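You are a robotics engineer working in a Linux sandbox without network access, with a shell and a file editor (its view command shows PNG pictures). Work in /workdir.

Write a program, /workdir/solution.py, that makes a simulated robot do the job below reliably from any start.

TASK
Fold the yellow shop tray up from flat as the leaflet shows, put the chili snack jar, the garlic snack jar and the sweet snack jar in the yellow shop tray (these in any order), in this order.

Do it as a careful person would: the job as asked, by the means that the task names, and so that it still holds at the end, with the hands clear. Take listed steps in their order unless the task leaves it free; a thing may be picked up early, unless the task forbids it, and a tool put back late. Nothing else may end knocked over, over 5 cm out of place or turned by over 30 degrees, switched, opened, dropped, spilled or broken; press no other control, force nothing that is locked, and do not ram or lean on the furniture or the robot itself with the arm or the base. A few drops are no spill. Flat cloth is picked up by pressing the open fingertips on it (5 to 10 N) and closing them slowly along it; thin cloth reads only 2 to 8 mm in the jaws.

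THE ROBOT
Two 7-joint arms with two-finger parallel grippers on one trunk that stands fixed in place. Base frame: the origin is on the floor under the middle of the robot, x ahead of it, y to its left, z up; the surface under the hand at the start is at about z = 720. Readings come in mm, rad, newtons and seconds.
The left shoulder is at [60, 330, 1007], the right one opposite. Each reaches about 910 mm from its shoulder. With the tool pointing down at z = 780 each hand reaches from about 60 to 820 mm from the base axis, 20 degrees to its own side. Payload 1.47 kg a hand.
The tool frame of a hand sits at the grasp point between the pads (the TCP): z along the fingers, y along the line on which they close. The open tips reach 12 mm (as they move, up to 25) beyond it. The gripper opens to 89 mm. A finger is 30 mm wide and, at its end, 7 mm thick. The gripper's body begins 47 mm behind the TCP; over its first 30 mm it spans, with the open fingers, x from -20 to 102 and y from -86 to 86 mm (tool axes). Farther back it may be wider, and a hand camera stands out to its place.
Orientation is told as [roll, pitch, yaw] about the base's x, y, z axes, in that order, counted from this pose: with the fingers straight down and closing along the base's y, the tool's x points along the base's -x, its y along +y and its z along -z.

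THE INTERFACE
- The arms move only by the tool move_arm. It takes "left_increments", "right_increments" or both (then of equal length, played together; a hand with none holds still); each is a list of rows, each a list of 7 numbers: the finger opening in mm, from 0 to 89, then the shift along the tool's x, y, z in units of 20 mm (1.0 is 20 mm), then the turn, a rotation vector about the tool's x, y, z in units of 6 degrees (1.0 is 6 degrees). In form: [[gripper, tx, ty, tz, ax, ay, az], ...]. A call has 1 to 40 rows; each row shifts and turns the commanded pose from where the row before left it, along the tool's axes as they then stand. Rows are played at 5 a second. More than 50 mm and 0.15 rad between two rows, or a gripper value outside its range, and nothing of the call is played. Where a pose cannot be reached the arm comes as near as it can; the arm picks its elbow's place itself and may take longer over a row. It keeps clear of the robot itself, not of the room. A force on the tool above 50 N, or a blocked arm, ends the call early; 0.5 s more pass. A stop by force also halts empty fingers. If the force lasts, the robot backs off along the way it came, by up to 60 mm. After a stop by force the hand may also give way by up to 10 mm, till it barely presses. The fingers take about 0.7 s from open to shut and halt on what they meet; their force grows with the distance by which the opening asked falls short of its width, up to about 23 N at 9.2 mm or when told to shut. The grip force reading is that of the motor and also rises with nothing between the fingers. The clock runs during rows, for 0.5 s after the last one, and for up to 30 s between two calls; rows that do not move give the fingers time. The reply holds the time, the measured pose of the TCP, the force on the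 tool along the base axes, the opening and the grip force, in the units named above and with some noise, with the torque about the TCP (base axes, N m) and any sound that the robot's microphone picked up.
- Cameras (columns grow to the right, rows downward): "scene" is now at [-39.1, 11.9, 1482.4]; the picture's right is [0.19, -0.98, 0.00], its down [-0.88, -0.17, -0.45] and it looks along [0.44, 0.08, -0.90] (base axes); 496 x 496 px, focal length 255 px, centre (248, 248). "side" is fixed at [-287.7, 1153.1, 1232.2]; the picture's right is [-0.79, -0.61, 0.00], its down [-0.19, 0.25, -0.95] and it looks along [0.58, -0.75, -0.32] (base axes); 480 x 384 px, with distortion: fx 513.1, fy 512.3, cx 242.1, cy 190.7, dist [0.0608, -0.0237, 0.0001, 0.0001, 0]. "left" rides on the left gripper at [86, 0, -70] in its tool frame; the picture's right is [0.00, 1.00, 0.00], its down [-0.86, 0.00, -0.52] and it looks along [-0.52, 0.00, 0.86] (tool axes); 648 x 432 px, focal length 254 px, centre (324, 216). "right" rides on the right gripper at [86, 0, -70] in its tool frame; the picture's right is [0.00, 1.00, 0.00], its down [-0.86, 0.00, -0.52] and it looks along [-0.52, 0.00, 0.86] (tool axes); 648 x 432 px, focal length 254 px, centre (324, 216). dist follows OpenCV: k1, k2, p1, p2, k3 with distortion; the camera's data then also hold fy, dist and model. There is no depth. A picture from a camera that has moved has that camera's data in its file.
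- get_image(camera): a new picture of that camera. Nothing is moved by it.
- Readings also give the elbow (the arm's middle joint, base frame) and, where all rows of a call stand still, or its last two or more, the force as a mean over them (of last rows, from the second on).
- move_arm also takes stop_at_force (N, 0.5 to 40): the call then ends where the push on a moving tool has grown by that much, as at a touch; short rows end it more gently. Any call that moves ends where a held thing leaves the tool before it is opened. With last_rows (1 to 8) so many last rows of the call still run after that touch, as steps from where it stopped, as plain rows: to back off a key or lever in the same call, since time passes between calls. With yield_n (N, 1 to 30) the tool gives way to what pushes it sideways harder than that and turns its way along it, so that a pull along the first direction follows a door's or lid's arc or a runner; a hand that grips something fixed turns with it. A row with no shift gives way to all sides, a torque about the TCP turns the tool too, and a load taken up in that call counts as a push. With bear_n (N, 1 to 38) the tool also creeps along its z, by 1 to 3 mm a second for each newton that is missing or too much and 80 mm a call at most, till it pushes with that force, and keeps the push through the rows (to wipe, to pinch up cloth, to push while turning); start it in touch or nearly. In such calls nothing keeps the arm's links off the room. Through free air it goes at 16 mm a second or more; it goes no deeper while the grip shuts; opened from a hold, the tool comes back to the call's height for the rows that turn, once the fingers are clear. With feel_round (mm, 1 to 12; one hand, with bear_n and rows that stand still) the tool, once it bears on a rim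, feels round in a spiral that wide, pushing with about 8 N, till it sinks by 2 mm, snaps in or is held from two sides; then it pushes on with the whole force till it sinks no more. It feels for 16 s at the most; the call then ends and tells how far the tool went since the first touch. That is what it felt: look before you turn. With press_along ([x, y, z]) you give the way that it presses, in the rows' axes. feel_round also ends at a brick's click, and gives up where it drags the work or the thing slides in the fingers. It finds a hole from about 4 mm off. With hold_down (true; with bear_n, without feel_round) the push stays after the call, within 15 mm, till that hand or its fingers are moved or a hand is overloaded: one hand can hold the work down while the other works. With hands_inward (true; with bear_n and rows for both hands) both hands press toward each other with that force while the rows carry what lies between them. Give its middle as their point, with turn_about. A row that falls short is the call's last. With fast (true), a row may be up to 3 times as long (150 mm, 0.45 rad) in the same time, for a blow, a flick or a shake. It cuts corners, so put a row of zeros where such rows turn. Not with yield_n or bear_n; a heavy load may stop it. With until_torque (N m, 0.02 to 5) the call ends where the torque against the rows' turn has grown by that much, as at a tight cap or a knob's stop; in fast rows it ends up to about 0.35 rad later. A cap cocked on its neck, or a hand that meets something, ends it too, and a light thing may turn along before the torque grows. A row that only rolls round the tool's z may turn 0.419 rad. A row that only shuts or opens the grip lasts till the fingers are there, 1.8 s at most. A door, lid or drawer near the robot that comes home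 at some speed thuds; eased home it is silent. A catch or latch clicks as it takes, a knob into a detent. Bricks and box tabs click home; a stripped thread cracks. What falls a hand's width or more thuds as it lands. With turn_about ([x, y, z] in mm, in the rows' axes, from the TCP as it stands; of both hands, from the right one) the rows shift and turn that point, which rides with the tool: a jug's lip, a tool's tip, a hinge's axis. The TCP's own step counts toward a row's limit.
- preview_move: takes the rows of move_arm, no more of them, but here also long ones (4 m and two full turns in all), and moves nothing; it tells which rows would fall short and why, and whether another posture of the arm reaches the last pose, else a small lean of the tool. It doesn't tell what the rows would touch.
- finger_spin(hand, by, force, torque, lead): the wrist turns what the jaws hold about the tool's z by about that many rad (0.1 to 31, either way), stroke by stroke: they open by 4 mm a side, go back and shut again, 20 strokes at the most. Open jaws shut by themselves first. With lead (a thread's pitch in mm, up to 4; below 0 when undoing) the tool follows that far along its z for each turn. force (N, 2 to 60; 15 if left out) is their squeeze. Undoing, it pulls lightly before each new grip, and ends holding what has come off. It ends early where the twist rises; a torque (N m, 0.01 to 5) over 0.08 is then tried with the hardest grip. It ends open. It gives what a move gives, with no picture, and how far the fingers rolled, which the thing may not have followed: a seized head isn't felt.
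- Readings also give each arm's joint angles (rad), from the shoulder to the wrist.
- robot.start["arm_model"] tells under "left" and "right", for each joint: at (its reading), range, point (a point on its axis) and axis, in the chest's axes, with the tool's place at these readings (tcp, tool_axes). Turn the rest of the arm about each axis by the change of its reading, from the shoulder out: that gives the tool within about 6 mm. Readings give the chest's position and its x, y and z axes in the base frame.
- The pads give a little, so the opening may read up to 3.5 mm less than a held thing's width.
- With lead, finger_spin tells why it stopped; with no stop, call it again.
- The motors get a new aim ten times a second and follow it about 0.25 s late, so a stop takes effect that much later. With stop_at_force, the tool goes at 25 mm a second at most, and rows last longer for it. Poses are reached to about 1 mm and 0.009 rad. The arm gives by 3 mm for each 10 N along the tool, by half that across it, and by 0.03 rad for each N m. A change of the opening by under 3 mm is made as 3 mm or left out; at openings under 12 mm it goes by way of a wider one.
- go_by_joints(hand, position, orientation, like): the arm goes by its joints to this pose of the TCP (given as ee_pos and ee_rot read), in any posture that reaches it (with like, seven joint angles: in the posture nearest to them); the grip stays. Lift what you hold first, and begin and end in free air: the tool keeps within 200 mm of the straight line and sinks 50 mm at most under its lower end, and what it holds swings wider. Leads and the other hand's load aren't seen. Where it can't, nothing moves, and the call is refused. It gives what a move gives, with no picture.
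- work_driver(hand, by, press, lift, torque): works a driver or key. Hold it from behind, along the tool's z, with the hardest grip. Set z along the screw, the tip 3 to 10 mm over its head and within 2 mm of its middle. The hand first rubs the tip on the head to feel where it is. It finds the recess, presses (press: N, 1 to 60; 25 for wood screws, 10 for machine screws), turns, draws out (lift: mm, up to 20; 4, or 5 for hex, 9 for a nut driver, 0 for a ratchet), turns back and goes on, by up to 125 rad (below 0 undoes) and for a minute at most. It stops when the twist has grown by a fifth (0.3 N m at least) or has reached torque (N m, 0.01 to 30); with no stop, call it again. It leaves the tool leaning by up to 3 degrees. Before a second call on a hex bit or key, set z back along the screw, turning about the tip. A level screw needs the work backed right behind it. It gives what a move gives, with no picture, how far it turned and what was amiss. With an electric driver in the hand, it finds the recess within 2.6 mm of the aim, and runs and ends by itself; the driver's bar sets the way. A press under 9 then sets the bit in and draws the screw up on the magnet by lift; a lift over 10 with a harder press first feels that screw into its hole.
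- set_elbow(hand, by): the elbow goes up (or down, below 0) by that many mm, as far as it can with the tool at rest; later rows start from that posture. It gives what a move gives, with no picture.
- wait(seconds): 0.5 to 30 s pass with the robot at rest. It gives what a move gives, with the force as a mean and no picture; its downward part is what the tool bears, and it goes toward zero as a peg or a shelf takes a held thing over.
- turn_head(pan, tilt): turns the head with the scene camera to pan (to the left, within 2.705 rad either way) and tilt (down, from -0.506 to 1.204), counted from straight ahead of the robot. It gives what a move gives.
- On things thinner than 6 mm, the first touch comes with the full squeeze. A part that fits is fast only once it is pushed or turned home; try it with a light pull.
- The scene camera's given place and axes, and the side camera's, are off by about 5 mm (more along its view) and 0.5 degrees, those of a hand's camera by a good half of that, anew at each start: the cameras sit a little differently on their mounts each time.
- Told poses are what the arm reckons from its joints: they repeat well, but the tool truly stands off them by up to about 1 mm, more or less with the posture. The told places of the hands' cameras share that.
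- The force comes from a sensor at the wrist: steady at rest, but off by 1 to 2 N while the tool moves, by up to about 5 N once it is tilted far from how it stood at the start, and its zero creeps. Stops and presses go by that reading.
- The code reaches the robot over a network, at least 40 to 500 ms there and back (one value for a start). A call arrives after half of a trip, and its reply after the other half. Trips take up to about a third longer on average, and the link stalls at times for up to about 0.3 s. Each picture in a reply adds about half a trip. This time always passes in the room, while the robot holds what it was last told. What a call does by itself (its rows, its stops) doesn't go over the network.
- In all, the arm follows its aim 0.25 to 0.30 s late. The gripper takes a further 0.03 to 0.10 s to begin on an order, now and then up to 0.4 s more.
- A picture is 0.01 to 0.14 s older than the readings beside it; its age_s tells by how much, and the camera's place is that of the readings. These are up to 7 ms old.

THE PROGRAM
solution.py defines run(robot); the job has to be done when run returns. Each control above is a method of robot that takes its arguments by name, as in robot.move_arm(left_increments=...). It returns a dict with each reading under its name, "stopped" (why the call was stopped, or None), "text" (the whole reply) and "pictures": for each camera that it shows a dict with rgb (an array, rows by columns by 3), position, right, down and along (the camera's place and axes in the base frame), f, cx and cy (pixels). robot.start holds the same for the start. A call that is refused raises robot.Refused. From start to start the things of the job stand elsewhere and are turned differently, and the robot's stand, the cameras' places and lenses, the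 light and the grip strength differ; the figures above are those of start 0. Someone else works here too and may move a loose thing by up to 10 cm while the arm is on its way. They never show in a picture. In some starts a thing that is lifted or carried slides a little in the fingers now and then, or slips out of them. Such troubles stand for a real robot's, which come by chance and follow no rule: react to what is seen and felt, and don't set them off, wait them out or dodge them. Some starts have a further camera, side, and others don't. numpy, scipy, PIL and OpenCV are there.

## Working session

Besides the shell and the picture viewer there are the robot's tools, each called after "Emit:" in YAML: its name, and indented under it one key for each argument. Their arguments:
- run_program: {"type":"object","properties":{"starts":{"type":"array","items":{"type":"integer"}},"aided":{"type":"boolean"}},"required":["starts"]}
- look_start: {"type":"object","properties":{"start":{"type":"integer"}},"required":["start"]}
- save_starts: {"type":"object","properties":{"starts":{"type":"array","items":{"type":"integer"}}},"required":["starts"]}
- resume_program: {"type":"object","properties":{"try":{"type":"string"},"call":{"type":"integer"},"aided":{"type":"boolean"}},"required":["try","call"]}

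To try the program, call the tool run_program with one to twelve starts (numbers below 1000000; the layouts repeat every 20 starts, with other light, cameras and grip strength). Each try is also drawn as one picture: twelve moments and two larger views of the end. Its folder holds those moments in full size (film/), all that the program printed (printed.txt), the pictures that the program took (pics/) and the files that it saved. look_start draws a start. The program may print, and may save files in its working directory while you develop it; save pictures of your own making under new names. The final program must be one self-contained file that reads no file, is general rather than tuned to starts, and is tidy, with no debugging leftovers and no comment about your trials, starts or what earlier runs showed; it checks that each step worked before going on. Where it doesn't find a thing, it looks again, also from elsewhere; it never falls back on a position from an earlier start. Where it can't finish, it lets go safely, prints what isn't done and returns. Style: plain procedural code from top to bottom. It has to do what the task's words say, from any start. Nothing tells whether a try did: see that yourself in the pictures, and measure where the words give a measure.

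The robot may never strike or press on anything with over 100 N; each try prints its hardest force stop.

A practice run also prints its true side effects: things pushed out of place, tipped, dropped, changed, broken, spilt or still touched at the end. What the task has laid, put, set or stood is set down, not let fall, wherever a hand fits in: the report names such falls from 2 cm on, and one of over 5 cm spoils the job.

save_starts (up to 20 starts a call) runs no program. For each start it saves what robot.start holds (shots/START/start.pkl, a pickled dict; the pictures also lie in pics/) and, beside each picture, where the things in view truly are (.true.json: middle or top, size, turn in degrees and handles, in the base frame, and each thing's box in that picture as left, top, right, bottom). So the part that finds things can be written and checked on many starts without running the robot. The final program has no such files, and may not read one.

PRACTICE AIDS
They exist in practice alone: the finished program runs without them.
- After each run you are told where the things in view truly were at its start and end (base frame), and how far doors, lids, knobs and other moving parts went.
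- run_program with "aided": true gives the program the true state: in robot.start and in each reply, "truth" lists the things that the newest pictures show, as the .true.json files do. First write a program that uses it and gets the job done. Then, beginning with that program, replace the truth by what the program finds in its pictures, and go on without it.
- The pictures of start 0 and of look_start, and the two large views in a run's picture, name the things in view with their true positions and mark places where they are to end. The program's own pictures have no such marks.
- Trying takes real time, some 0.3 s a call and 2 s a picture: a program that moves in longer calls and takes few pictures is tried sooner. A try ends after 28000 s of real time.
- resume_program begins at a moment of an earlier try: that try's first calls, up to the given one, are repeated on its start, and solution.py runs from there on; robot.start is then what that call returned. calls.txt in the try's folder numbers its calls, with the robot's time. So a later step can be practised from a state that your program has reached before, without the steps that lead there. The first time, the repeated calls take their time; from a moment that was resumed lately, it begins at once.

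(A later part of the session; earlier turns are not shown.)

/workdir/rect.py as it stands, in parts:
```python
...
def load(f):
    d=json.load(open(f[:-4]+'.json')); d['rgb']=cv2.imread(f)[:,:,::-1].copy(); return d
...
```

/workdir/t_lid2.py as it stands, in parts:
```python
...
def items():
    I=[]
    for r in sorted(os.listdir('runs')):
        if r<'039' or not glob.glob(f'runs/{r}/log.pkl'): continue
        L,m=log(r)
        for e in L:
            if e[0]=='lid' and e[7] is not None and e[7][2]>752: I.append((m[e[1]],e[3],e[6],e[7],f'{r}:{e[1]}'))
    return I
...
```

Emit:
run_program:
  starts: [20,31,23,24,26,28,29,32]
  aided: true

```text
start 20: the program ran to its end; ended at 552 s after 274 calls; force stops 0; side effects: none; picture: runs/044_start20/film.png
truly, at the start (base frame, mm): yellow shop tray middle [414.0, 271.0, 721.0], turned -118.0 degrees; chili snack jar middle [506.0, -27.0, 758.0], turned -76.0 degrees; yellow shop tray inside top [418.0, 269.0, 723.0], turned -118.0 degrees; garlic snack jar middle [421.0, -49.0, 758.0], turned -76.0 degrees; sweet snack jar middle [336.0, -70.0, 758.0], turned -76.0 degrees; yellow shop tray left outer wall middle [478.0, 390.0, 721.0], turned to 0.0 degrees (shut 90.0, open 0.0); yellow shop tray left wall top middle [492.0, 416.0, 721.0], turned to -0.0 degrees (shut 90.0, open 0.0); yellow shop tray left back ear middle [548.0, 347.0, 721.0], turned to 0.0 degrees (shut 90.0, open 0.0); yellow shop tray left front ear middle [403.0, 424.0, 721.0], turned to -0.0 degrees (shut 90.0, open 0.0); yellow shop tray left inner wall middle [506.0, 442.0, 721.0], turned to -0.0 degrees (shut 90.0, open 0.0); yellow shop tray back wall middle [488.0, 232.0, 721.0], turned to -0.0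 degrees (shut 90.0, open 0.0); yellow shop tray front wall middle [341.0, 310.0, 721.0], turned to -0.0 degrees (shut 90.0, open 0.0); jar board middle [421.0, -49.0, 726.0], turned -76.0 degrees; yellow shop tray right outer wall middle [351.0, 152.0, 721.0], turned to 0.0 degrees (shut 90.0, open 0.0); yellow shop tray right inner wall middle [323.0, 100.0, 721.0], turned to -0.0 degrees (shut 90.0, open 0.0); yellow shop tray right back ear middle [425.0, 118.0, 721.0], turned to -0.0 degrees (shut 90.0, open 0.0)
truly, at the end (base frame, mm): yellow shop tray middle [379.0, 300.0, 721.0], turned -84.0 degrees; chili snack jar middle [388.0, 238.0, 757.0], turned -145.0 degrees; yellow shop tray inside top [383.0, 300.0, 723.0], turned -84.0 degrees; garlic snack jar middle [382.0, 301.0, 757.0], turned -3.0 degrees; sweet snack jar middle [374.0, 361.0, 757.0], turned 0.0 degrees; dish cloth middle [331.0, -351.0, 723.0], its own corners [[394.0, -407.0, 721.0], [395.0, -400.0, 723.0], [392.0, -400.0, 724.0], [389.0, -405.0, 725.0]], 27% lying open; yellow shop tray left wall top middle [369.0, 405.0, 775.0], turned to 81.5 degrees (shut 90.0, open 0.0); food container middle [510.0, -340.0, 746.0], turned 94.0 degrees; yellow shop tray left outer wall middle [368.0, 408.0, 748.0], turned to 89.5 degrees (shut 90.0, open 0.0); yellow shop tray left back ear middle [401.0, 408.0, 747.0], turned to 89.5 degrees (shut 90.0, open 0.0); yellow shop tray left inner wall middle [369.0, 401.0, 749.0], turned to 97.7 degrees (shut 90.0, open 0.0); yellow shop tray left front ear middle [337.0, 401.0, 747.0], turned to 89.5 degrees (shut 90.0, open 0.0); pastry brush middle [545.0, 790.0, 726.0], turned -94.0 degrees; yellow shop tray back wall middle [436.0, 306.0, 748.0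], turned to 89.3 degrees (shut 90.0, open 0.0); yellow shop tray front wall middle [323.0, 294.0, 748.0], turned to 89.4 degrees (shut 90.0, open 0.0); jar board middle [421.0, -49.0, 726.0], turned -76.0 degrees
truly, parts that move: yellow shop tray left outer wall turns from 90 (shut) to 0 (open) degrees: 0 at the start, 0 to 90.5 on the way, 89.5 at the end; yellow shop tray left wall top turns from 90 (shut) to 0 (open) degrees: -0 at the start, -0 to 99.4 on the way, 81.5 at the end; yellow shop tray left back ear turns from 90 (shut) to 0 (open) degrees: 0 at the start, -3 to 162.5 on the way, 89.5 at the end; yellow shop tray left front ear turns from 90 (shut) to 0 (open) degrees: -0 at the start, -1.6 to 164.6 on the way, 89.5 at the end; yellow shop tray left inner wall turns from 90 (shut) to 0 (open) degrees: -0 at the start, -0 to 104.1 on the way, 97.7 at the end; yellow shop tray back wall turns from 90 (shut) to 0 (open) degrees: -0 at the start, -0 to 136 on the way, 89.3 at the end; yellow shop tray front wall turns from 90 (shut) to 0 (open) degrees: -0 at the start, -0 to 135.1 on the way, 89.4 at the end; yellow shop tray right outer wall turns from 90 (shut) to 0 (open) degrees: 0 at the start, 0 to 90.5 on the way, 89.5 at the end
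Done: the tray is folded and the three jars stand in it.
END 274 552.2 4

start 31: the program ran to its end; ended at 43 s after 25 calls; force stops 1, the hardest at 65 N; side effects: none; picture: runs/044_start31/film.png
truly, at the start (base frame, mm): yellow shop tray middle [340.0, 194.0, 721.0], turned -66.0 degrees; chili snack jar middle [459.0, -94.0, 758.0], turned -75.0 degrees; yellow shop tray inside top [344.0, 196.0, 723.0], turned -66.0 degrees; garlic snack jar middle [374.0, -116.0, 758.0], turned -75.0 degrees; sweet snack jar middle [289.0, -139.0, 758.0], turned -75.0 degrees; yellow shop tray back wall middle [416.0, 228.0, 721.0], turned to -0.0 degrees (shut 90.0, open 0.0); yellow shop tray left back ear middle [362.0, 346.0, 721.0], turned to 0.0 degrees (shut 90.0, open 0.0); yellow shop tray right back ear middle [468.0, 109.0, 721.0], turned to -0.0 degrees (shut 90.0, open 0.0); jar board middle [374.0, -116.0, 726.0], turned -75.0 degrees; shop tray leaflet middle [656.0, 19.0, 853.0], turned -90.0 degrees; yellow shop tray right inner wall middle [419.0, 17.0, 721.0], turned to -0.0 degrees (shut 90.0, open 0.0); yellow shop tray left outer wall middle [285.0, 317.0, 721.0], turned to 0.0 degrees (shut 90.0, open 0.0); yellow shop tray right wall top middle [407.0, 44.0, 721.0], turned to -0.0 degrees (shut 90.0, open 0.0); yellow shop tray left wall top middle [273.0, 345.0, 721.0], turned to -0.0 degrees (shut 90.0, open 0.0); yellow shop tray right outer wall middle [395.0, 71.0, 721.0], turned to 0.0 degrees (shut 90.0, open 0.0); wide bowl middle [712.0, 323.0, 761.0], turned 90.0 degrees
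truly, at the end (base frame, mm): yellow shop tray middle [353.0, 220.0, 721.0], turned -83.0 degrees; chili snack jar middle [459.0, -94.0, 758.0], turned -75.0 degrees; yellow shop tray inside top [357.0, 220.0, 723.0], turned -83.0 degrees; garlic snack jar middle [374.0, -116.0, 758.0], turned -75.0 degrees; sweet snack jar middle [289.0, -139.0, 758.0], turned -75.0 degrees; food container middle [460.0, -390.0, 746.0], turned 94.0 degrees; dish cloth middle [281.0, -401.0, 723.0], its own corners [[344.0, -457.0, 721.0], [345.0, -450.0, 723.0], [342.0, -450.0, 724.0], [339.0, -455.0, 725.0]], 27% lying open; yellow shop tray left inner wall middle [328.0, 412.0, 722.0], turned to -0.0 degrees (shut 90.0, open 0.0); yellow shop tray left wall top middle [332.0, 383.0, 722.0], turned to 0.0 degrees (shut 90.0, open 0.0); yellow shop tray left back ear middle [417.0, 358.0, 722.0], turned to -0.0 degrees (shut 90.0, open 0.0); yellow shop tray left outer wall middle [336.0, 353.0, 722.0], turned to 0.0 degrees (shut 90.0, open 0.0); yellow shop tray left front ear middle [255.0, 338.0, 722.0], turned to 0.0 degrees (shut 90.0, open 0.0); pastry brush middle [495.0, 740.0, 726.0], turned -94.0 degrees; yellow shop tray back wall middle [435.0, 230.0, 722.0], turned to 0.0 degrees (shut 90.0, open 0.0); jar board middle [374.0, -116.0, 726.0], turned -75.0 degrees; yellow shop tray front wall middle [270.0, 209.0, 722.0], turned to 0.0 degrees (shut 90.0, open 0.0)
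truly, parts that move: yellow shop tray back wall turns from 90 (shut) to 0 (open) degrees: -0 at the start, -0 to -0 on the way, 0 at the end; yellow shop tray left back ear turns from 90 (shut) to 0 (open) degrees: 0 at the start, 0 to 0 on the way, -0 at the end; yellow shop tray right back ear turns from 90 (shut) to 0 (open) degrees: -0 at the start, -0 to -0 on the way, 0 at the end; yellow shop tray right inner wall turns from 90 (shut) to 0 (open) degrees: -0 at the start, -0 to -0 on the way, -0 at the end; yellow shop tray left outer wall turns from 90 (shut) to 0 (open) degrees: 0 at the start, 0 to 0 on the way, 0 at the end; yellow shop tray right wall top turns from 90 (shut) to 0 (open) degrees: -0 at the start, -0 to -0 on the way, -0 at the end; yellow shop tray left wall top turns from 90 (shut) to 0 (open) degrees: -0 at the start, -0 to -0 on the way, 0 at the end; yellow shop tray right outer wall turns from 90 (shut) to 0 (open) degrees: 0 at the start, 0 to 0 on the way, 0 at the end
Not done: the tray is not folded; the jars are not in it (stopped in row 5 (left hand): the force on the tool passed its limit at 65 N (the readings are from after the stop); the commanded pose is now the measured one).
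END 25 42.8 0

start 23: the program ran to its end; ended at 496 s after 250 calls; force stops 0; side effects: none; picture: runs/044_start23/film.png
truly, at the start (base frame, mm): yellow shop tray middle [545.0, 148.0, 721.0], turned -103.0 degrees; chili snack jar middle [602.0, -210.0, 758.0], turned -81.0 degrees; yellow shop tray inside top [549.0, 148.0, 723.0], turned -103.0 degrees; garlic snack jar middle [516.0, -224.0, 758.0], turned -81.0 degrees; sweet snack jar middle [429.0, -239.0, 758.0], turned -81.0 degrees; yellow shop tray front wall middle [464.0, 167.0, 721.0], turned to -0.0 degrees (shut 90.0, open 0.0); yellow shop tray right front ear middle [437.0, 40.0, 721.0], turned to 0.0 degrees (shut 90.0, open 0.0); yellow shop tray right outer wall middle [516.0, 17.0, 721.0], turned to 0.0 degrees (shut 90.0, open 0.0); yellow shop tray right wall top middle [509.0, -12.0, 721.0], turned to -0.0 degrees (shut 90.0, open 0.0); jar board middle [516.0, -224.0, 726.0], turned -81.0 degrees; yellow shop tray left front ear middle [494.0, 293.0, 721.0], turned to -0.0 degrees (shut 90.0, open 0.0); yellow shop tray right inner wall middle [503.0, -41.0, 721.0], turned to -0.0 degrees (shut 90.0, open 0.0); yellow shop tray back wall middle [626.0, 130.0, 721.0], turned to -0.0 degrees (shut 90.0, open 0.0); yellow shop tray right back ear middle [597.0, 4.0, 721.0], turned to -0.0 degrees (shut 90.0, open 0.0); yellow shop tray left outer wall middle [575.0, 280.0, 721.0], turned to 0.0 degrees (shut 90.0, open 0.0); yellow shop tray left wall top middle [582.0, 309.0, 721.0], turned to -0.0 degrees (shut 90.0, open 0.0)
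truly, at the end (base frame, mm): yellow shop tray middle [478.0, 109.0, 721.0], turned -87.0 degrees; chili snack jar middle [602.0, -210.0, 758.0], turned -81.0 degrees; yellow shop tray inside top [482.0, 109.0, 723.0], turned -87.0 degrees; garlic snack jar middle [516.0, -224.0, 758.0], turned -81.0 degrees; sweet snack jar middle [428.0, -238.0, 758.0], turned -80.0 degrees; dish cloth middle [431.0, -501.0, 723.0], its own corners [[494.0, -557.0, 721.0], [495.0, -550.0, 723.0], [492.0, -550.0, 724.0], [489.0, -555.0, 725.0]], 27% lying open; yellow shop tray left wall top middle [471.0, 214.0, 775.0], turned to 82.0 degrees (shut 90.0, open 0.0); yellow shop tray left front ear middle [439.0, 212.0, 747.0], turned to 89.5 degrees (shut 90.0, open 0.0); yellow shop tray left outer wall middle [471.0, 217.0, 748.0], turned to 89.5 degrees (shut 90.0, open 0.0); yellow shop tray left inner wall middle [471.0, 210.0, 749.0], turned to 97.2 degrees (shut 90.0, open 0.0); yellow shop tray left back ear middle [503.0, 216.0, 747.0], turned to 89.5 degrees (shut 90.0, open 0.0); food container middle [610.0, -490.0, 746.0], turned 94.0 degrees; yellow shop tray front wall middle [421.0, 105.0, 748.0], turned to 89.3 degrees (shut 90.0, open 0.0); yellow shop tray back wall middle [534.0, 112.0, 748.0], turned to 89.3 degrees (shut 90.0, open 0.0); jar board middle [516.0, -224.0, 726.0], turned -81.0 degrees; pastry brush middle [645.0, 640.0, 726.0], turned -94.0 degrees
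truly, parts that move: yellow shop tray front wall turns from 90 (shut) to 0 (open) degrees: -0 at the start, -0 to 135.4 on the way, 89.3 at the end; yellow shop tray right front ear turns from 90 (shut) to 0 (open) degrees: 0 at the start, -2.1 to 163.8 on the way, 89.5 at the end; yellow shop tray right outer wall turns from 90 (shut) to 0 (open) degrees: 0 at the start, 0 to 90.5 on the way, 89.5 at the end; yellow shop tray right wall top turns from 90 (shut) to 0 (open) degrees: -0 at the start, -0 to 99.1 on the way, 84.7 at the end; yellow shop tray left front ear turns from 90 (shut) to 0 (open) degrees: -0 at the start, -2.1 to 162.5 on the way, 89.5 at the end; yellow shop tray right inner wall turns from 90 (shut) to 0 (open) degrees: -0 at the start, -0 to 100.9 on the way, 94.5 at the end; yellow shop tray back wall turns from 90 (shut) to 0 (open) degrees: -0 at the start, -0 to 136.2 on the way, 89.3 at the end; yellow shop tray right back ear turns from 90 (shut) to 0 (open) degrees: -0 at the start, -3.4 to 162.2 on the way, 89.5 at the end
Not done: the sweet jar is not in the tray; the garlic jar is not in the tray; the chili jar is not in the tray (a place is out of reach, approached as far as the arm can: row 12 (row 12: joint 1 at its end (1 is at the shoulder); short by 15.0 mm).
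END 250 496.1 4

start 24: the program ran to its end; ended at 577 s after 280 calls; force stops 0; side effects: none; picture: runs/044_start24/film.png
truly, at the start (base frame, mm): yellow shop tray middle [543.0, 186.0, 721.0], turned -77.0 degrees; chili snack jar middle [603.0, -140.0, 758.0], turned -90.0 degrees; yellow shop tray inside top [547.0, 187.0, 723.0], turned -77.0 degrees; garlic snack jar middle [515.0, -140.0, 758.0], turned -90.0 degrees; sweet snack jar middle [427.0, -140.0, 758.0], turned -90.0 degrees; jar board middle [515.0, -140.0, 726.0], turned -90.0 degrees; yellow shop tray front wall middle [462.0, 167.0, 721.0], turned to -0.0 degrees (shut 90.0, open 0.0); yellow shop tray left front ear middle [434.0, 293.0, 721.0], turned to -0.0 degrees (shut 90.0, open 0.0); yellow shop tray right front ear middle [494.0, 41.0, 721.0], turned to 0.0 degrees (shut 90.0, open 0.0); yellow shop tray right inner wall middle [588.0, -3.0, 721.0], turned to -0.0 degrees (shut 90.0, open 0.0); yellow shop tray left outer wall middle [512.0, 317.0, 721.0], turned to 0.0 degrees (shut 90.0, open 0.0); yellow shop tray right outer wall middle [574.0, 54.0, 721.0], turned to 0.0 degrees (shut 90.0, open 0.0); yellow shop tray right wall top middle [581.0, 25.0, 721.0], turned to -0.0 degrees (shut 90.0, open 0.0); yellow shop tray left wall top middle [505.0, 346.0, 721.0], turned to -0.0 degrees (shut 90.0, open 0.0); yellow shop tray back wall middle [624.0, 205.0, 721.0], turned to -0.0 degrees (shut 90.0, open 0.0); yellow shop tray left inner wall middle [498.0, 375.0, 721.0], turned to -0.0 degrees (shut 90.0, open 0.0)
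truly, at the end (base frame, mm): yellow shop tray middle [467.0, 194.0, 721.0], turned -85.0 degrees; chili snack jar middle [473.0, 135.0, 757.0], turned -160.0 degrees; yellow shop tray inside top [471.0, 195.0, 723.0], turned -85.0 degrees; garlic snack jar middle [467.0, 194.0, 757.0], turned -160.0 degrees; sweet snack jar middle [465.0, 255.0, 757.0], turned -5.0 degrees; dish cloth middle [431.0, -451.0, 723.0], its own corners [[494.0, -507.0, 721.0], [495.0, -500.0, 723.0], [492.0, -500.0, 724.0], [489.0, -505.0, 725.0]], 27% lying open; yellow shop tray left wall top middle [458.0, 299.0, 775.0], turned to 82.7 degrees (shut 90.0, open 0.0); yellow shop tray left front ear middle [426.0, 297.0, 746.0], turned to 89.5 degrees (shut 90.0, open 0.0); yellow shop tray left outer wall middle [457.0, 303.0, 748.0], turned to 89.5 degrees (shut 90.0, open 0.0); yellow shop tray left inner wall middle [458.0, 295.0, 749.0], turned to 96.4 degrees (shut 90.0, open 0.0); yellow shop tray left back ear middle [490.0, 302.0, 747.0], turned to 89.5 degrees (shut 90.0, open 0.0); food container middle [610.0, -440.0, 746.0], turned 94.0 degrees; yellow shop tray front wall middle [411.0, 190.0, 748.0], turned to 90.6 degrees (shut 90.0, open 0.0); yellow shop tray back wall middle [523.0, 199.0, 748.0], turned to 89.4 degrees (shut 90.0, open 0.0); pastry brush middle [645.0, 690.0, 726.0], turned -94.0 degrees; jar board middle [515.0, -140.0, 726.0], turned -90.0 degrees
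truly, parts that move: yellow shop tray front wall turns from 90 (shut) to 0 (open) degrees: -0 at the start, -0 to 135.2 on the way, 90.6 at the end; yellow shop tray left front ear turns from 90 (shut) to 0 (open) degrees: -0 at the start, -1.8 to 163.8 on the way, 89.5 at the end; yellow shop tray right front ear turns from 90 (shut) to 0 (open) degrees: 0 at the start, -1.8 to 163.1 on the way, 89.5 at the end; yellow shop tray right inner wall turns from 90 (shut) to 0 (open) degrees: -0 at the start, -0 to 101 on the way, 97.8 at the end; yellow shop tray left outer wall turns from 90 (shut) to 0 (open) degrees: 0 at the start, 0 to 90.5 on the way, 89.5 at the end; yellow shop tray right outer wall turns from 90 (shut) to 0 (open) degrees: 0 at the start, -0.1 to 90.5 on the way, 89.5 at the end; yellow shop tray right wall top turns from 90 (shut) to 0 (open) degrees: -0 at the start, -0 to 99.1 on the way, 81.4 at the end; yellow shop tray left wall top turns from 90 (shut) to 0 (open) degrees: -0 at the start, -0 to 99.3 on the way, 82.7 at the end
Done: the tray is folded and the three jars stand in it.
END 280 577.2 4

start 26: the program ran to its end; ended at 549 s after 271 calls; force stops 0; side effects: none; picture: runs/044_start26/film.png
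truly, at the start (base frame, mm): yellow shop tray middle [551.0, 169.0, 721.0], turned -62.0 degrees; chili snack jar middle [604.0, -146.0, 758.0], turned -77.0 degrees; yellow shop tray inside top [554.0, 170.0, 723.0], turned -62.0 degrees; garlic snack jar middle [519.0, -166.0, 758.0], turned -77.0 degrees; sweet snack jar middle [433.0, -185.0, 758.0], turned -77.0 degrees; yellow shop tray front wall middle [477.0, 130.0, 721.0], turned to -0.0 degrees (shut 90.0, open 0.0); yellow shop tray left front ear middle [418.0, 245.0, 721.0], turned to -0.0 degrees (shut 90.0, open 0.0); yellow shop tray left outer wall middle [488.0, 288.0, 721.0], turned to 0.0 degrees (shut 90.0, open 0.0); yellow shop tray left wall top middle [474.0, 314.0, 721.0], turned to -0.0 degrees (shut 90.0, open 0.0); yellow shop tray right front ear middle [539.0, 16.0, 721.0], turned to 0.0 degrees (shut 90.0, open 0.0); yellow shop tray left inner wall middle [460.0, 340.0, 721.0], turned to -0.0 degrees (shut 90.0, open 0.0); yellow shop tray back wall middle [624.0, 207.0, 721.0], turned to -0.0 degrees (shut 90.0, open 0.0); jar board middle [519.0, -166.0, 726.0], turned -77.0 degrees; yellow shop tray right outer wall middle [614.0, 49.0, 721.0], turned to 0.0 degrees (shut 90.0, open 0.0); yellow shop tray left back ear middle [563.0, 321.0, 721.0], turned to 0.0 degrees (shut 90.0, open 0.0); yellow shop tray right wall top middle [628.0, 23.0, 721.0], turned to -0.0 degrees (shut 90.0, open 0.0)
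truly, at the end (base frame, mm): yellow shop tray middle [467.0, 178.0, 721.0], turned -85.0 degrees; chili snack jar middle [473.0, 117.0, 757.0], turned -147.0 degrees; yellow shop tray inside top [471.0, 178.0, 723.0], turned -85.0 degrees; garlic snack jar middle [469.0, 176.0, 757.0], turned -147.0 degrees; sweet snack jar middle [464.0, 234.0, 757.0], turned -147.0 degrees; dish cloth middle [431.0, -451.0, 723.0], its own corners [[494.0, -507.0, 721.0], [495.0, -500.0, 723.0], [492.0, -500.0, 724.0], [489.0, -505.0, 725.0]], 27% lying open; yellow shop tray left wall top middle [458.0, 283.0, 775.0], turned to 80.9 degrees (shut 90.0, open 0.0); yellow shop tray left front ear middle [426.0, 280.0, 747.0], turned to 89.5 degrees (shut 90.0, open 0.0); yellow shop tray left outer wall middle [457.0, 286.0, 748.0], turned to 89.5 degrees (shut 90.0, open 0.0); yellow shop tray left inner wall middle [458.0, 279.0, 750.0], turned to 98.2 degrees (shut 90.0, open 0.0); yellow shop tray left back ear middle [490.0, 285.0, 747.0], turned to 89.5 degrees (shut 90.0, open 0.0); food container middle [610.0, -440.0, 746.0], turned 94.0 degrees; yellow shop tray front wall middle [410.0, 173.0, 748.0], turned to 89.4 degrees (shut 90.0, open 0.0); yellow shop tray back wall middle [523.0, 183.0, 748.0], turned to 89.4 degrees (shut 90.0, open 0.0); jar board middle [519.0, -166.0, 726.0], turned -77.0 degrees; pastry brush middle [645.0, 690.0, 726.0], turned -94.0 degrees
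truly, parts that move: yellow shop tray front wall turns from 90 (shut) to 0 (open) degrees: -0 at the start, -0 to 136.2 on the way, 89.4 at the end; yellow shop tray left front ear turns from 90 (shut) to 0 (open) degrees: -0 at the start, -3.3 to 164.9 on the way, 89.5 at the end; yellow shop tray left outer wall turns from 90 (shut) to 0 (open) degrees: 0 at the start, 0 to 90.5 on the way, 89.5 at the end; yellow shop tray left wall top turns from 90 (shut) to 0 (open) degrees: -0 at the start, -0.1 to 99.3 on the way, 80.9 at the end; yellow shop tray right front ear turns from 90 (shut) to 0 (open) degrees: 0 at the start, -3.3 to 163.9 on the way, 89.5 at the end; yellow shop tray left inner wall turns from 90 (shut) to 0 (open) degrees: -0 at the start, -0 to 100.9 on the way, 98.2 at the end; yellow shop tray back wall turns from 90 (shut) to 0 (open) degrees: -0 at the start, -0 to 136 on the way, 89.4 at the end; yellow shop tray right outer wall turns from 90 (shut) to 0 (open) degrees: 0 at the start, 0 to 90.5 on the way, 89.5 at the end
Done: the tray is folded and the three jars stand in it.
END 271 548.6 4

start 28: the program ran to its end; ended at 551 s after 271 calls; force stops 0; side effects: none; picture: runs/044_start28/film.png
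truly, at the start (base frame, mm): yellow shop tray middle [477.0, 221.0, 721.0], turned -61.0 degrees; chili snack jar middle [609.0, -87.0, 758.0], turned -74.0 degrees; yellow shop tray inside top [481.0, 223.0, 723.0], turned -61.0 degrees; garlic snack jar middle [525.0, -111.0, 758.0], turned -74.0 degrees; sweet snack jar middle [440.0, -135.0, 758.0], turned -74.0 degrees; food container middle [610.0, -390.0, 746.0], turned 94.0 degrees; yellow shop tray left outer wall middle [411.0, 339.0, 721.0], turned to 0.0 degrees (shut 90.0, open 0.0); yellow shop tray left wall top middle [397.0, 365.0, 721.0], turned to -0.0 degrees (shut 90.0, open 0.0); yellow shop tray left back ear middle [485.0, 374.0, 721.0], turned to 0.0 degrees (shut 90.0, open 0.0); jar board middle [525.0, -111.0, 726.0], turned -74.0 degrees; yellow shop tray left front ear middle [343.0, 294.0, 721.0], turned to -0.0 degrees (shut 90.0, open 0.0); yellow shop tray back wall middle [550.0, 261.0, 721.0], turned to -0.0 degrees (shut 90.0, open 0.0); yellow shop tray left inner wall middle [383.0, 390.0, 721.0], turned to -0.0 degrees (shut 90.0, open 0.0); yellow shop tray front wall middle [405.0, 180.0, 721.0], turned to -0.0 degrees (shut 90.0, open 0.0); dish cloth middle [431.0, -401.0, 723.0], its own corners [[494.0, -457.0, 721.0], [495.0, -450.0, 723.0], [492.0, -450.0, 724.0], [489.0, -455.0, 725.0]], 27% lying open; yellow shop tray right outer wall middle [543.0, 103.0, 721.0], turned to 0.0 degrees (shut 90.0, open 0.0)
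truly, at the end (base frame, mm): yellow shop tray middle [463.0, 232.0, 721.0], turned -87.0 degrees; chili snack jar middle [469.0, 167.0, 757.0], turned -143.0 degrees; yellow shop tray inside top [467.0, 233.0, 723.0], turned -87.0 degrees; garlic snack jar middle [464.0, 227.0, 757.0], turned -145.0 degrees; sweet snack jar middle [461.0, 294.0, 757.0], turned 4.0 degrees; dish cloth middle [431.0, -401.0, 723.0], its own corners [[494.0, -457.0, 721.0], [495.0, -450.0, 723.0], [492.0, -450.0, 724.0], [489.0, -455.0, 725.0]], 27% lying open; yellow shop tray left wall top middle [457.0, 337.0, 775.0], turned to 80.9 degrees (shut 90.0, open 0.0); yellow shop tray left front ear middle [425.0, 335.0, 747.0], turned to 89.5 degrees (shut 90.0, open 0.0); yellow shop tray left outer wall middle [457.0, 341.0, 748.0], turned to 89.5 degrees (shut 90.0, open 0.0); yellow shop tray left inner wall middle [457.0, 334.0, 750.0], turned to 98.2 degrees (shut 90.0, open 0.0); yellow shop tray left back ear middle [489.0, 339.0, 747.0], turned to 89.5 degrees (shut 90.0, open 0.0); food container middle [610.0, -390.0, 746.0], turned 94.0 degrees; yellow shop tray front wall middle [406.0, 229.0, 748.0], turned to 89.4 degrees (shut 90.0, open 0.0); yellow shop tray back wall middle [520.0, 236.0, 748.0], turned to 89.4 degrees (shut 90.0, open 0.0); pastry brush middle [645.0, 740.0, 726.0], turned -94.0 degrees; jar board middle [525.0, -111.0, 726.0], turned -74.0 degrees
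truly, parts that move: yellow shop tray left outer wall turns from 90 (shut) to 0 (open) degrees: 0 at the start, 0 to 90.5 on the way, 89.5 at the end; yellow shop tray left wall top turns from 90 (shut) to 0 (open) degrees: -0 at the start, -0 to 99.1 on the way, 80.9 at the end; yellow shop tray left back ear turns from 90 (shut) to 0 (open) degrees: 0 at the start, -3 to 160.7 on the way, 89.5 at the end; yellow shop tray left front ear turns from 90 (shut) to 0 (open) degrees: -0 at the start, -1.4 to 165.7 on the way, 89.5 at the end; yellow shop tray back wall turns from 90 (shut) to 0 (open) degrees: -0 at the start, -0 to 136 on the way, 89.4 at the end; yellow shop tray left inner wall turns from 90 (shut) to 0 (open) degrees: -0 at the start, -0 to 100.3 on the way, 98.2 at the end; yellow shop tray front wall turns from 90 (shut) to 0 (open) degrees: -0 at the start, -0 to 135 on the way, 89.4 at the end; yellow shop tray right outer wall turns from 90 (shut) to 0 (open) degrees: 0 at the start, 0 to 90.5 on the way, 89.5 at the end
Done: the tray is folded and the three jars stand in it.
END 271 550.5 4

start 29: the program ran to its end; ended at 570 s after 277 calls; force stops 0; side effects: none; picture: runs/044_start29/film.png
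truly, at the start (base frame, mm): yellow shop tray middle [486.0, 192.0, 721.0], turned -119.0 degrees; chili snack jar middle [607.0, -94.0, 758.0], turned -90.0 degrees; yellow shop tray inside top [490.0, 191.0, 723.0], turned -119.0 degrees; garlic snack jar middle [519.0, -95.0, 758.0], turned -90.0 degrees; sweet snack jar middle [431.0, -96.0, 758.0], turned -90.0 degrees; yellow shop tray front wall middle [413.0, 233.0, 721.0], turned to -0.0 degrees (shut 90.0, open 0.0); yellow shop tray back wall middle [559.0, 152.0, 721.0], turned to -0.0 degrees (shut 90.0, open 0.0); jar board middle [519.0, -95.0, 726.0], turned -90.0 degrees; yellow shop tray left outer wall middle [551.0, 311.0, 721.0], turned to 0.0 degrees (shut 90.0, open 0.0); yellow shop tray left front ear middle [477.0, 345.0, 721.0], turned to -0.0 degrees (shut 90.0, open 0.0); yellow shop tray left back ear middle [620.0, 267.0, 721.0], turned to 0.0 degrees (shut 90.0, open 0.0); yellow shop tray left wall top middle [566.0, 337.0, 721.0], turned to -0.0 degrees (shut 90.0, open 0.0); yellow shop tray right outer wall middle [421.0, 74.0, 721.0], turned to 0.0 degrees (shut 90.0, open 0.0); yellow shop tray right front ear middle [352.0, 118.0, 721.0], turned to 0.0 degrees (shut 90.0, open 0.0); yellow shop tray right back ear middle [496.0, 39.0, 721.0], turned to -0.0 degrees (shut 90.0, open 0.0); yellow shop tray left inner wall middle [580.0, 363.0, 721.0], turned to -0.0 degrees (shut 90.0, open 0.0)
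truly, at the end (base frame, mm): yellow shop tray middle [450.0, 243.0, 721.0], turned -87.0 degrees; chili snack jar middle [457.0, 178.0, 757.0], turned -161.0 degrees; yellow shop tray inside top [454.0, 243.0, 723.0], turned -87.0 degrees; garlic snack jar middle [451.0, 240.0, 757.0], turned -161.0 degrees; sweet snack jar middle [451.0, 302.0, 757.0], turned -12.0 degrees; dish cloth middle [431.0, -401.0, 723.0], its own corners [[494.0, -457.0, 721.0], [495.0, -450.0, 723.0], [492.0, -450.0, 724.0], [489.0, -455.0, 725.0]], 27% lying open; yellow shop tray left wall top middle [444.0, 348.0, 775.0], turned to 80.9 degrees (shut 90.0, open 0.0); yellow shop tray left front ear middle [412.0, 346.0, 747.0], turned to 89.5 degrees (shut 90.0, open 0.0); yellow shop tray left outer wall middle [444.0, 351.0, 748.0], turned to 89.5 degrees (shut 90.0, open 0.0); yellow shop tray left inner wall middle [444.0, 344.0, 750.0], turned to 98.2 degrees (shut 90.0, open 0.0); yellow shop tray left back ear middle [476.0, 350.0, 747.0], turned to 89.5 degrees (shut 90.0, open 0.0); food container middle [610.0, -390.0, 746.0], turned 94.0 degrees; yellow shop tray front wall middle [394.0, 239.0, 748.0], turned to 89.8 degrees (shut 90.0, open 0.0); yellow shop tray back wall middle [507.0, 246.0, 748.0], turned to 89.4 degrees (shut 90.0, open 0.0); pastry brush middle [645.0, 740.0, 726.0], turned -94.0 degrees; jar board middle [519.0, -95.0, 726.0], turned -90.0 degrees
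truly, parts that move: yellow shop tray front wall turns from 90 (shut) to 0 (open) degrees: -0 at the start, -0 to 135.5 on the way, 89.8 at the end; yellow shop tray back wall turns from 90 (shut) to 0 (open) degrees: -0 at the start, -0 to 136 on the way, 89.4 at the end; yellow shop tray left outer wall turns from 90 (shut) to 0 (open) degrees: 0 at the start, 0 to 90.5 on the way, 89.5 at the end; yellow shop tray left front ear turns from 90 (shut) to 0 (open) degrees: -0 at the start, -2.2 to 161.8 on the way, 89.5 at the end; yellow shop tray left back ear turns from 90 (shut) to 0 (open) degrees: 0 at the start, -3 to 164.6 on the way, 89.5 at the end; yellow shop tray left wall top turns from 90 (shut) to 0 (open) degrees: -0 at the start, -0 to 99.5 on the way, 80.9 at the end; yellow shop tray right outer wall turns from 90 (shut) to 0 (open) degrees: 0 at the start, 0 to 90.5 on the way, 89.5 at the end; yellow shop tray right front ear turns from 90 (shut) to 0 (open) degrees: 0 at the start, -2.2 to 162.6 on the way, 89.5 at the end
Done: the tray is folded and the three jars stand in it.
END 277 569.8 4

start 32: the program ran to its end; ended at 549 s after 268 calls; force stops 0; side effects: none; picture: runs/044_start32/film.png
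truly, at the start (base frame, mm): yellow shop tray middle [439.0, 217.0, 721.0], turned -113.0 degrees; chili snack jar middle [556.0, -73.0, 758.0], turned -81.0 degrees; yellow shop tray inside top [442.0, 215.0, 723.0], turned -113.0 degrees; garlic snack jar middle [469.0, -86.0, 758.0], turned -81.0 degrees; sweet snack jar middle [382.0, -99.0, 758.0], turned -81.0 degrees; jar board middle [469.0, -86.0, 726.0], turned -81.0 degrees; food container middle [560.0, -390.0, 746.0], turned 94.0 degrees; yellow shop tray front wall middle [362.0, 249.0, 721.0], turned to -0.0 degrees (shut 90.0, open 0.0); yellow shop tray right back ear middle [464.0, 66.0, 721.0], turned to -0.0 degrees (shut 90.0, open 0.0); yellow shop tray right inner wall middle [364.0, 38.0, 721.0], turned to -0.0 degrees (shut 90.0, open 0.0); yellow shop tray left front ear middle [413.0, 368.0, 721.0], turned to -0.0 degrees (shut 90.0, open 0.0); dish cloth middle [381.0, -401.0, 723.0], its own corners [[444.0, -457.0, 721.0], [445.0, -450.0, 723.0], [442.0, -450.0, 724.0], [439.0, -455.0, 725.0]], 27% lying open; yellow shop tray right wall top middle [375.0, 65.0, 721.0], turned to -0.0 degrees (shut 90.0, open 0.0); yellow shop tray left outer wall middle [491.0, 341.0, 721.0], turned to 0.0 degrees (shut 90.0, open 0.0); yellow shop tray right front ear middle [313.0, 129.0, 721.0], turned to 0.0 degrees (shut 90.0, open 0.0); yellow shop tray back wall middle [516.0, 185.0, 721.0], turned to -0.0 degrees (shut 90.0, open 0.0)
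truly, at the end (base frame, mm): yellow shop tray middle [418.0, 268.0, 721.0], turned -85.0 degrees; chili snack jar middle [425.0, 206.0, 757.0], turned -149.0 degrees; yellow shop tray inside top [422.0, 268.0, 723.0], turned -85.0 degrees; garlic snack jar middle [420.0, 269.0, 757.0], turned -149.0 degrees; sweet snack jar middle [414.0, 328.0, 757.0], turned -2.0 degrees; dish cloth middle [381.0, -401.0, 723.0], its own corners [[444.0, -457.0, 721.0], [445.0, -450.0, 723.0], [442.0, -450.0, 724.0], [439.0, -455.0, 725.0]], 27% lying open; yellow shop tray left wall top middle [410.0, 373.0, 775.0], turned to 83.0 degrees (shut 90.0, open 0.0); yellow shop tray left outer wall middle [409.0, 376.0, 748.0], turned to 89.5 degrees (shut 90.0, open 0.0); yellow shop tray left front ear middle [378.0, 370.0, 747.0], turned to 89.5 degrees (shut 90.0, open 0.0); yellow shop tray left inner wall middle [410.0, 369.0, 749.0], turned to 96.2 degrees (shut 90.0, open 0.0); yellow shop tray left back ear middle [442.0, 375.0, 747.0], turned to 89.5 degrees (shut 90.0, open 0.0); food container middle [560.0, -390.0, 746.0], turned 94.0 degrees; yellow shop tray front wall middle [362.0, 264.0, 748.0], turned to 89.7 degrees (shut 90.0, open 0.0); pastry brush middle [595.0, 740.0, 726.0], turned -94.0 degrees; yellow shop tray back wall middle [475.0, 273.0, 748.0], turned to 89.3 degrees (shut 90.0, open 0.0); jar board middle [469.0, -86.0, 726.0], turned -81.0 degrees
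truly, parts that move: yellow shop tray front wall turns from 90 (shut) to 0 (open) degrees: -0 at the start, -0 to 135 on the way, 89.7 at the end; yellow shop tray right back ear turns from 90 (shut) to 0 (open) degrees: -0 at the start, -3.8 to 162.2 on the way, 89.5 at the end; yellow shop tray right inner wall turns from 90 (shut) to 0 (open) degrees: -0 at the start, -0 to 99.8 on the way, 97.6 at the end; yellow shop tray left front ear turns from 90 (shut) to 0 (open) degrees: -0 at the start, -1.4 to 165.3 on the way, 89.5 at the end; yellow shop tray right wall top turns from 90 (shut) to 0 (open) degrees: -0 at the start, -0 to 99.3 on the way, 81.5 at the end; yellow shop tray left outer wall turns from 90 (shut) to 0 (open) degrees: 0 at the start, 0 to 90.5 on the way, 89.5 at the end; yellow shop tray right front ear turns from 90 (shut) to 0 (open) degrees: 0 at the start, -1.4 to 163.6 on the way, 89.5 at the end; yellow shop tray back wall turns from 90 (shut) to 0 (open) degrees: -0 at the start, -0 to 136.5 on the way, 89.3 at the end
Done: the tray is folded and the three jars stand in it.
END 268 549.3 4
```

```bash
cd /workdir; cut -c1-220 runs/044_start31/trace.txt; echo; sed -n '/STEP.*place_jar/,$p' runs/044_start23/trace.txt | cut -c1-200 | head -30; grep ' j ' runs/044_start23/trace.txt | tail -2; grep -h -A8 'take_stations$\| j ' runs/044_start23/trace.txt | tail -12 | cut -c1-200; echo; grep NOTE runs/044*/trace.txt | grep -v 'click\|left the tool' | cut -c6-260
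```

```text
   m 1 3.0 survey>park l [363.2  80.1 258. ] F[ 0.3 -0.5 -0.6] g89 s49 r [363.3 -79.7 257.3] F[0.2 0.1 0.3] g89 s16 
FIT 4 survey>search_tray>after_fit s 0.84 [333.1 189.2 -65.6] err [-6.9 -4.9  0.4] 
LID 4 scene sweet 4.3 [ 282.8 -141.2  791. ] [289.0, -139.0, 758.0]
LID 4 scene garlic 12.3 [ 373. -120.  791.] [374.0, -116.0, 758.0]
LID 4 scene chili 4.5 [454.9 -96.6 791. ] [459.0, -94.0, 758.0]
   m 5 9.4 make_room>park r [ 570.5 -218.   257. ] F[-0.3 -0.1  0.2] g89 s27 
   m 6 13.9 make_room>hover l [165.3  -0.   85.3] F[ 0.  -0.2 -0.3] g89 s20 
FIT 7 make_room>hover>look>after_fit l 0.93 [341.4 195.9 -66.2] err [ 1.4  1.9 -0.2] 
   m 8 15.8 make_room>hover l [165.   -0.   85.1] F[ 0.  -0.4 -0.4] g89 s20 
FIT 9 make_room>hover>look>after_fit l 0.93 [341.6 195.9 -66.3] err [ 1.6  1.9 -0.2] 
   m 10 18.3 make_room l [165.1  -0.3   5.6] F[ 0.1 -0.2 -0.1] g89 s9 
   m 11 19.8 make_room l [165.4   0.1   2.8] F[1.5 1.4 8.3] g89 s8 
   m 12 23.9 make_room l [165.2  -0.5   2.5] F[ 0.2  4.2 11.9] g90 s-7 
   m 13 25.8 make_room>rise l [165.3  -0.7  84.9] F[ 0.   0.1 -0.3] g89 s18 
   m 15 27.6 make_room>hover l [164.5  -0.1  84.6] F[-0.  -0.3 -0.4] g89 s21 
FIT 16 make_room>hover>look>after_fit l 0.93 [351.9 218.5 -82.1] err [ 2.1  1.5 -0.3] 
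   m 17 30.1 make_room l [165.1  -0.    4.6] F[ 0.2 -0.2 -0.3] g89 s2 
   m 18 31.6 make_room l [164.7   0.6   7.8] F[ 0.3 -0.3 -0.2] g89 s5 
   m 19 33.2 make_room l [159.9  31.5   2. ] F[0.6 0.4 5.8] g90 s-6 
NOTE 19 make_room ['stopped in row 5 (left hand): the force on the tool passed its limit at 65 N (the readings are from after the stop); the commanded pose is now the measured one']
Not done: the tray is not folded; the jars are not in it (stopped in row 5 (left hand): the force on the tool passed its limit at 65 N (the readings are from after the stop); the commanded pose is now the measured one).
   m 20 34.1 let_go>let_up l [159.9  31.3   3.9] F[ 0.4 -0.1 -0.3] g89 s-5 
   m 21 35.6 let_go>let_up l [160.   31.   12.9] F[ 0.2 -0.1 -0.5] g89 s2 
   m 22 37.5 let_go>let_up>rise l [160.3  31.3 100.9] F[ 0.2 -0.2 -0.2] g89 s24 
   m 23 40.2 let_go>park l [291.6   5.7 257.8] F[-0.  -0.1 -0.3] g89 s36 
   m 24 41.7 let_go>let_up r [647.   -8.1 265.8] F[ 0.3 -0.3  0.3] g89 s31 
   m 25 42.8 let_go>let_up>rise r [647.   -8.2 265.7] F[ 0.2 -0.2  0.2] g89 s31 
END 25 42.8 0

STEP 228 449.5 place_jar ('sweet', -59)
   m 229 453.8 fill_tray>place_jar>over_jar r [350.9 -62.  114.8] F[0. 0. 0.] g80 s29 
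LID 230 right sweet 5.6 [ 428. -239.  791.] [429.0, -239.0, 758.0]
   m 231 455.4 fill_tray>place_jar>take_jar>over_jar r [344.7 -69.8 114.9] F[0.  0.  0.4] g80 s29 
   m 232 456.7 fill_tray>place_jar>take_jar r [345.1 -69.5  84.2] F[-0.1  0.   0.4] g80 s26 
   m 233 459.3 fill_tray>place_jar>take_jar r [344.7 -69.9  40.1] F[-0.  -0.1  0.1] g80 s26 
   m 234 461.3 fill_tray>place_jar>take_jar r [344.7 -69.8  33. ] F[ 0.1 -0.   0.4] g49 s26 
   m 235 463.1 fill_tray>place_jar>stand_jar>rise r [344.7 -69.8 121.3] F[-0.1 -0.2 -0.4] g49 s29 
   m 236 466.3 fill_tray>place_jar>stand_jar>hover r [159.9   1.7 120.3] F[ 0.   0.2 -0.4] g49 s25 
FIT 237 fill_tray>place_jar>stand_jar>hover>look>after_fit r 0.73 [478.3 103.5 -86.5] err [ 0.7 -5.2  0. ] wL 89/89 wR 89/89 eL-1 88/90 eL1 88 eR-1 88/90 eR1 87/90 fL0 91 fL1 90/82 fL2 88/97 fR0 95/90
   m 238 468.2 fill_tray>place_jar>stand_jar>hover r [160.6   1.3 121.3] F[-0.2  0.  -0.3] g49 s25 
FIT 239 fill_tray>place_jar>stand_jar>hover>look>after_fit r 0.70 [478.2 103.3 -86.5] err [ 0.6 -5.4  0.1] wL 89/89 wR 89/89 eL-1 88/90 eL1 88 eR-1 88/90 eR1 87/90 fL0 91 fL1 90/82 fL2 88/97 fR0 95/90
   m 240 471.6 fill_tray>place_jar>stand_jar r [  1.1   2.5 121.2] F[ 0.   0.  -0.4] g49 s77 
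NOTE 240 fill_tray>place_jar>stand_jar ['right hand out of reach, approached as far as the arm can: row 12 (row 12: joint 1 at its end (1 is at the shoulder); short by 15.0 mm and 0.0 rad)']
Not done: the sweet jar is not in the tray; the garlic jar is not in the tray; the chili jar is not in the tray (a place is out of reach, approached as far as the arm can: row 12 (row 12: joint 1 at i
   m 241 473.1 let_go>let_up l [307.9  89.7 254.8] F[ 0.2 -0.4 -0.4] g0 s53 
   m 242 474.1 let_go>let_up>rise l [307.9  89.7 254.7] F[ 0.2 -0.2 -0.3] g0 s53 
   m 243 475.1 let_go>rise r [  1.    2.2 121.4] F[-0.  -0.1 -0.4] g49 s77 
   m 244 480.1 let_go r [338.3 -71.5 120.2] F[-0.1 -0.2 -0.5] g49 s87 
   m 245 487.0 let_go>touch_down r [337.9 -70.7  33. ] F[ 0.2 -0.3  0.6] g49 s89 
   m 246 488.6 let_go>release r [337.9 -70.7  36.2] F[ 0.1 -0.1  0.2] g66 s89 
   m 247 490.4 let_go>release>rise r [338.2 -71.1 120.2] F[-0.2 -0.2  0. ] g66 s86 
   m 248 491.8 let_go>let_up r [338.4 -71.1 128.6] F[-0.2 -0.2  0. ] g66 s86 
   m 249 492.9 let_go>let_up>rise r [338.4 -71.1 128.5] F[-0.2 -0.1  0. ] g66 s86 
   m 250 496.1 let_go>park r [ 629.7 -147.3  251.7] F[-0.1 -0.1 -0.1] g66 s102 
END 250 496.1 4
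   j 223 441.9 left [1.98, -0.52, -1.72, 2.21, -0.65, 0.96, 0.7] sw 32 None
   j 224 442.8 right [-0.19, 0.29, 0.89, 2.12, -0.3, 0.87, -2.32] sw 14 None
   m 194 376.1 raise_flap l [242.7  -0.8 101.3] F[-0.1 -0.2 -0.5] g54 s54 
--
   j 223 441.9 left [1.98, -0.52, -1.72, 2.21, -0.65, 0.96, 0.7] sw 32 None
   j 224 442.8 right [-0.19, 0.29, 0.89, 2.12, -0.3, 0.87, -2.32] sw 14 None
   m 225 447.4 fill_tray>check_jars>park l [301.5  88.7 245.7] F[-0.  -0.6 -0.2] g0 s53 r [ 636.5 -146.6  244.4] F[-0.1  0.1  0.2] g29 s60 
LID 228 scene sweet 4.1 [ 425.  -235.2  791. ] [429.0, -239.0, 758.0]
LID 228 scene garlic 14.2 [ 516.  -225.2  791. ] [516.0, -224.0, 758.0]
LID 228 scene chili 4.4 [ 598.2 -207.9  791. ] [602.0, -210.0, 758.0]
STEP 228 449.5 place_jar ('sweet', -59)
   m 229 453.8 fill_tray>place_jar>over_jar r [350.9 -62.  114.8] F[0. 0. 0.] g80 s29 
LID 230 right sweet 5.6 [ 428. -239.  791.] [429.0, -239.0, 758.0]
   m 231 455.4 fill_tray>place_jar>take_jar>over_jar r [344.7 -69.8 114.9] F[0.  0.  0.4] g80 s29 

044_start23/trace.txt:NOTE 240 fill_tray>place_jar>stand_jar ['right hand out of reach, approached as far as the arm can: row 12 (row 12: joint 1 at its end (1 is at the shoulder); short by 15.0 mm and 0.0 rad)']
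044_start31/trace.txt:NOTE 19 make_room ['stopped in row 5 (left hand): the force on the tool passed its limit at 65 N (the readings are from after the stop); the commanded pose is now the measured one']
```

```bash
cd /workdir && cat ik.py | head -40; python3 - <<'E'
import pickle,re,glob,collections
d=pickle.load(open('shots/0/start.pkl','rb'))
for h in ('left','right'):
    m=d['arm_model'][h]; print(h,{k:v for k,v in m.items() if k!='joints'})
    for j in m['joints']: print('  ',j)
for f in sorted(glob.glob('runs/04[24]*/trace.txt')):
    S=collections.OrderedDict()
    for l in open(f):
        if l.startswith('   m'):
            ph=l.split()[3].split('>')[0]
            for h,s in re.findall(r' ([lr]) \[[^g]*g\d+ s(-?\d+)',l): S.setdefault(h,{}).setdefault(ph,[]).append(int(s))
    for h in S: print(f[5:16],h,' '.join('%s %d..%d'%(k[:9],min(v),max(v)) for k,v in S[h].items()))
E
```

```text
import pickle,numpy as np
from scipy.spatial.transform import Rotation as R
from scipy.optimize import least_squares
np.set_printoptions(precision=2,suppress=True,linewidth=220)
M=pickle.load(open('shots/0/start.pkl','rb'))['arm_model']
def fk(h,q):
    m=M[h]; A=np.eye(3); t=np.zeros(3); P=[]
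    for i in range(7):
        p=np.array(m['point'][i]); a=np.array(m['axis'][i]); a/=np.linalg.norm(a)
        P.append(A@p+t+[0,0,1007])
        B=R.from_rotvec(a*(q[i]-m['at'][i])).as_matrix()
        t=t+A@(p-B@p); A=A@B
    return A@m['tcp']+t+[0,0,1007],A@np.array(m['tool_axes']).T,np.array(P)
def swivel(h,P):
    s,e,w=P[0],P[3],P[4]; d=(w-s)/np.linalg.norm(w-s); l=np.cross([0,0,1],d); l/=np.linalg.norm(l); up=np.cross(d,l)
    return np.degrees(np.arctan2((e-s)@l,(e-s)@up))*(1 if h=='left' else -1)
def ik(h,p,yaw,sw,q0):
    G=R.from_euler('z',yaw,degrees=True).as_matrix()@np.diag([-1,1,-1])
    def f(q):
        a,A,P=fk(h,q); return np.r_[(a-p)/100,R.from_matrix(G.T@A).as_rotvec(),(swivel(h,P)-sw)/57]
    r=least_squares(f,q0); return r.x,r.cost
if __name__=='__main__':
  from tt import truth
  for s in range(20):
    T=truth(s); J=np.array([T[n+' snack jar']['centre'] for n in ('chili','garlic','sweet')])
    print(s,'tray0',T['yellow shop tray']['centre'][:2],T['yellow shop tray']['yaw'],'goal',max(J[1,0]-203+143,370),round(J[:,1].mean()+345),'jars',J[:,:2].tolist())
  for sw in (0,20,30,40):
    for tx,ty in ((380,150),(450,230),(510,290)):
        q,c=ik('left',[tx+40,ty+140,855],182,sw,[1.89,-.86,-1.42,1.74,-.85,1.58,.5]); print(sw,tx,ty,'L',q,'%.3f'%c,fk('left',q)[2][3],end=' ')
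        q,c=ik('right',[tx-40,ty-140,855],2,sw,[-1.03,0.67,1.45,1.74,-0.68,1.36,-2.6]); print('R',q,'%.3f'%c,fk('right',q)[2][3])
left {'at': [1.88827, -0.86097, -1.41913, 1.73556, -0.84806, 1.57586, -2.59984], 'range': [[-3.05433, 3.05433], [-2.02458, 2.05949], [-3.05433, 3.05433], [-0.05236, 3.15905], [-3.05433, 3.05433], [-1.65806, 3.10669], [-3.05433, 3.05433]], 'point': [[60.0, 330.0, 0.0], [60.0, 330.0, 0.0], [129.4, 541.1, 190.9], [177.1, 520.0, 196.9], [500.3, 393.7, 250.3], [500.3, 393.7, 250.3], [565.6, 354.5, 153.4]], 'axis': [[0.0, 0.0, -1.0], [0.95, -0.3122, 0.0], [-0.2368, -0.7206, -0.6517], [0.3446, 0.5648, -0.7498], [-0.8573, 0.5148, -0.0061], [0.5148, 0.8573, 0.0003], [-0.0011, 0.0003, 1.0]], 'slides': [False, False, False, False, False, False, False], 'tcp': [565.8, 354.5, 3.6], 'tool_axes': [[-1.0, -0.001, -0.0011], [-0.001, 1.0, -0.0003], [0.0011, -0.0003, -1.0]]}Traceback (most recent call last):
  File "<stdin>", line 5, in <module>
KeyError: 'joints'
```

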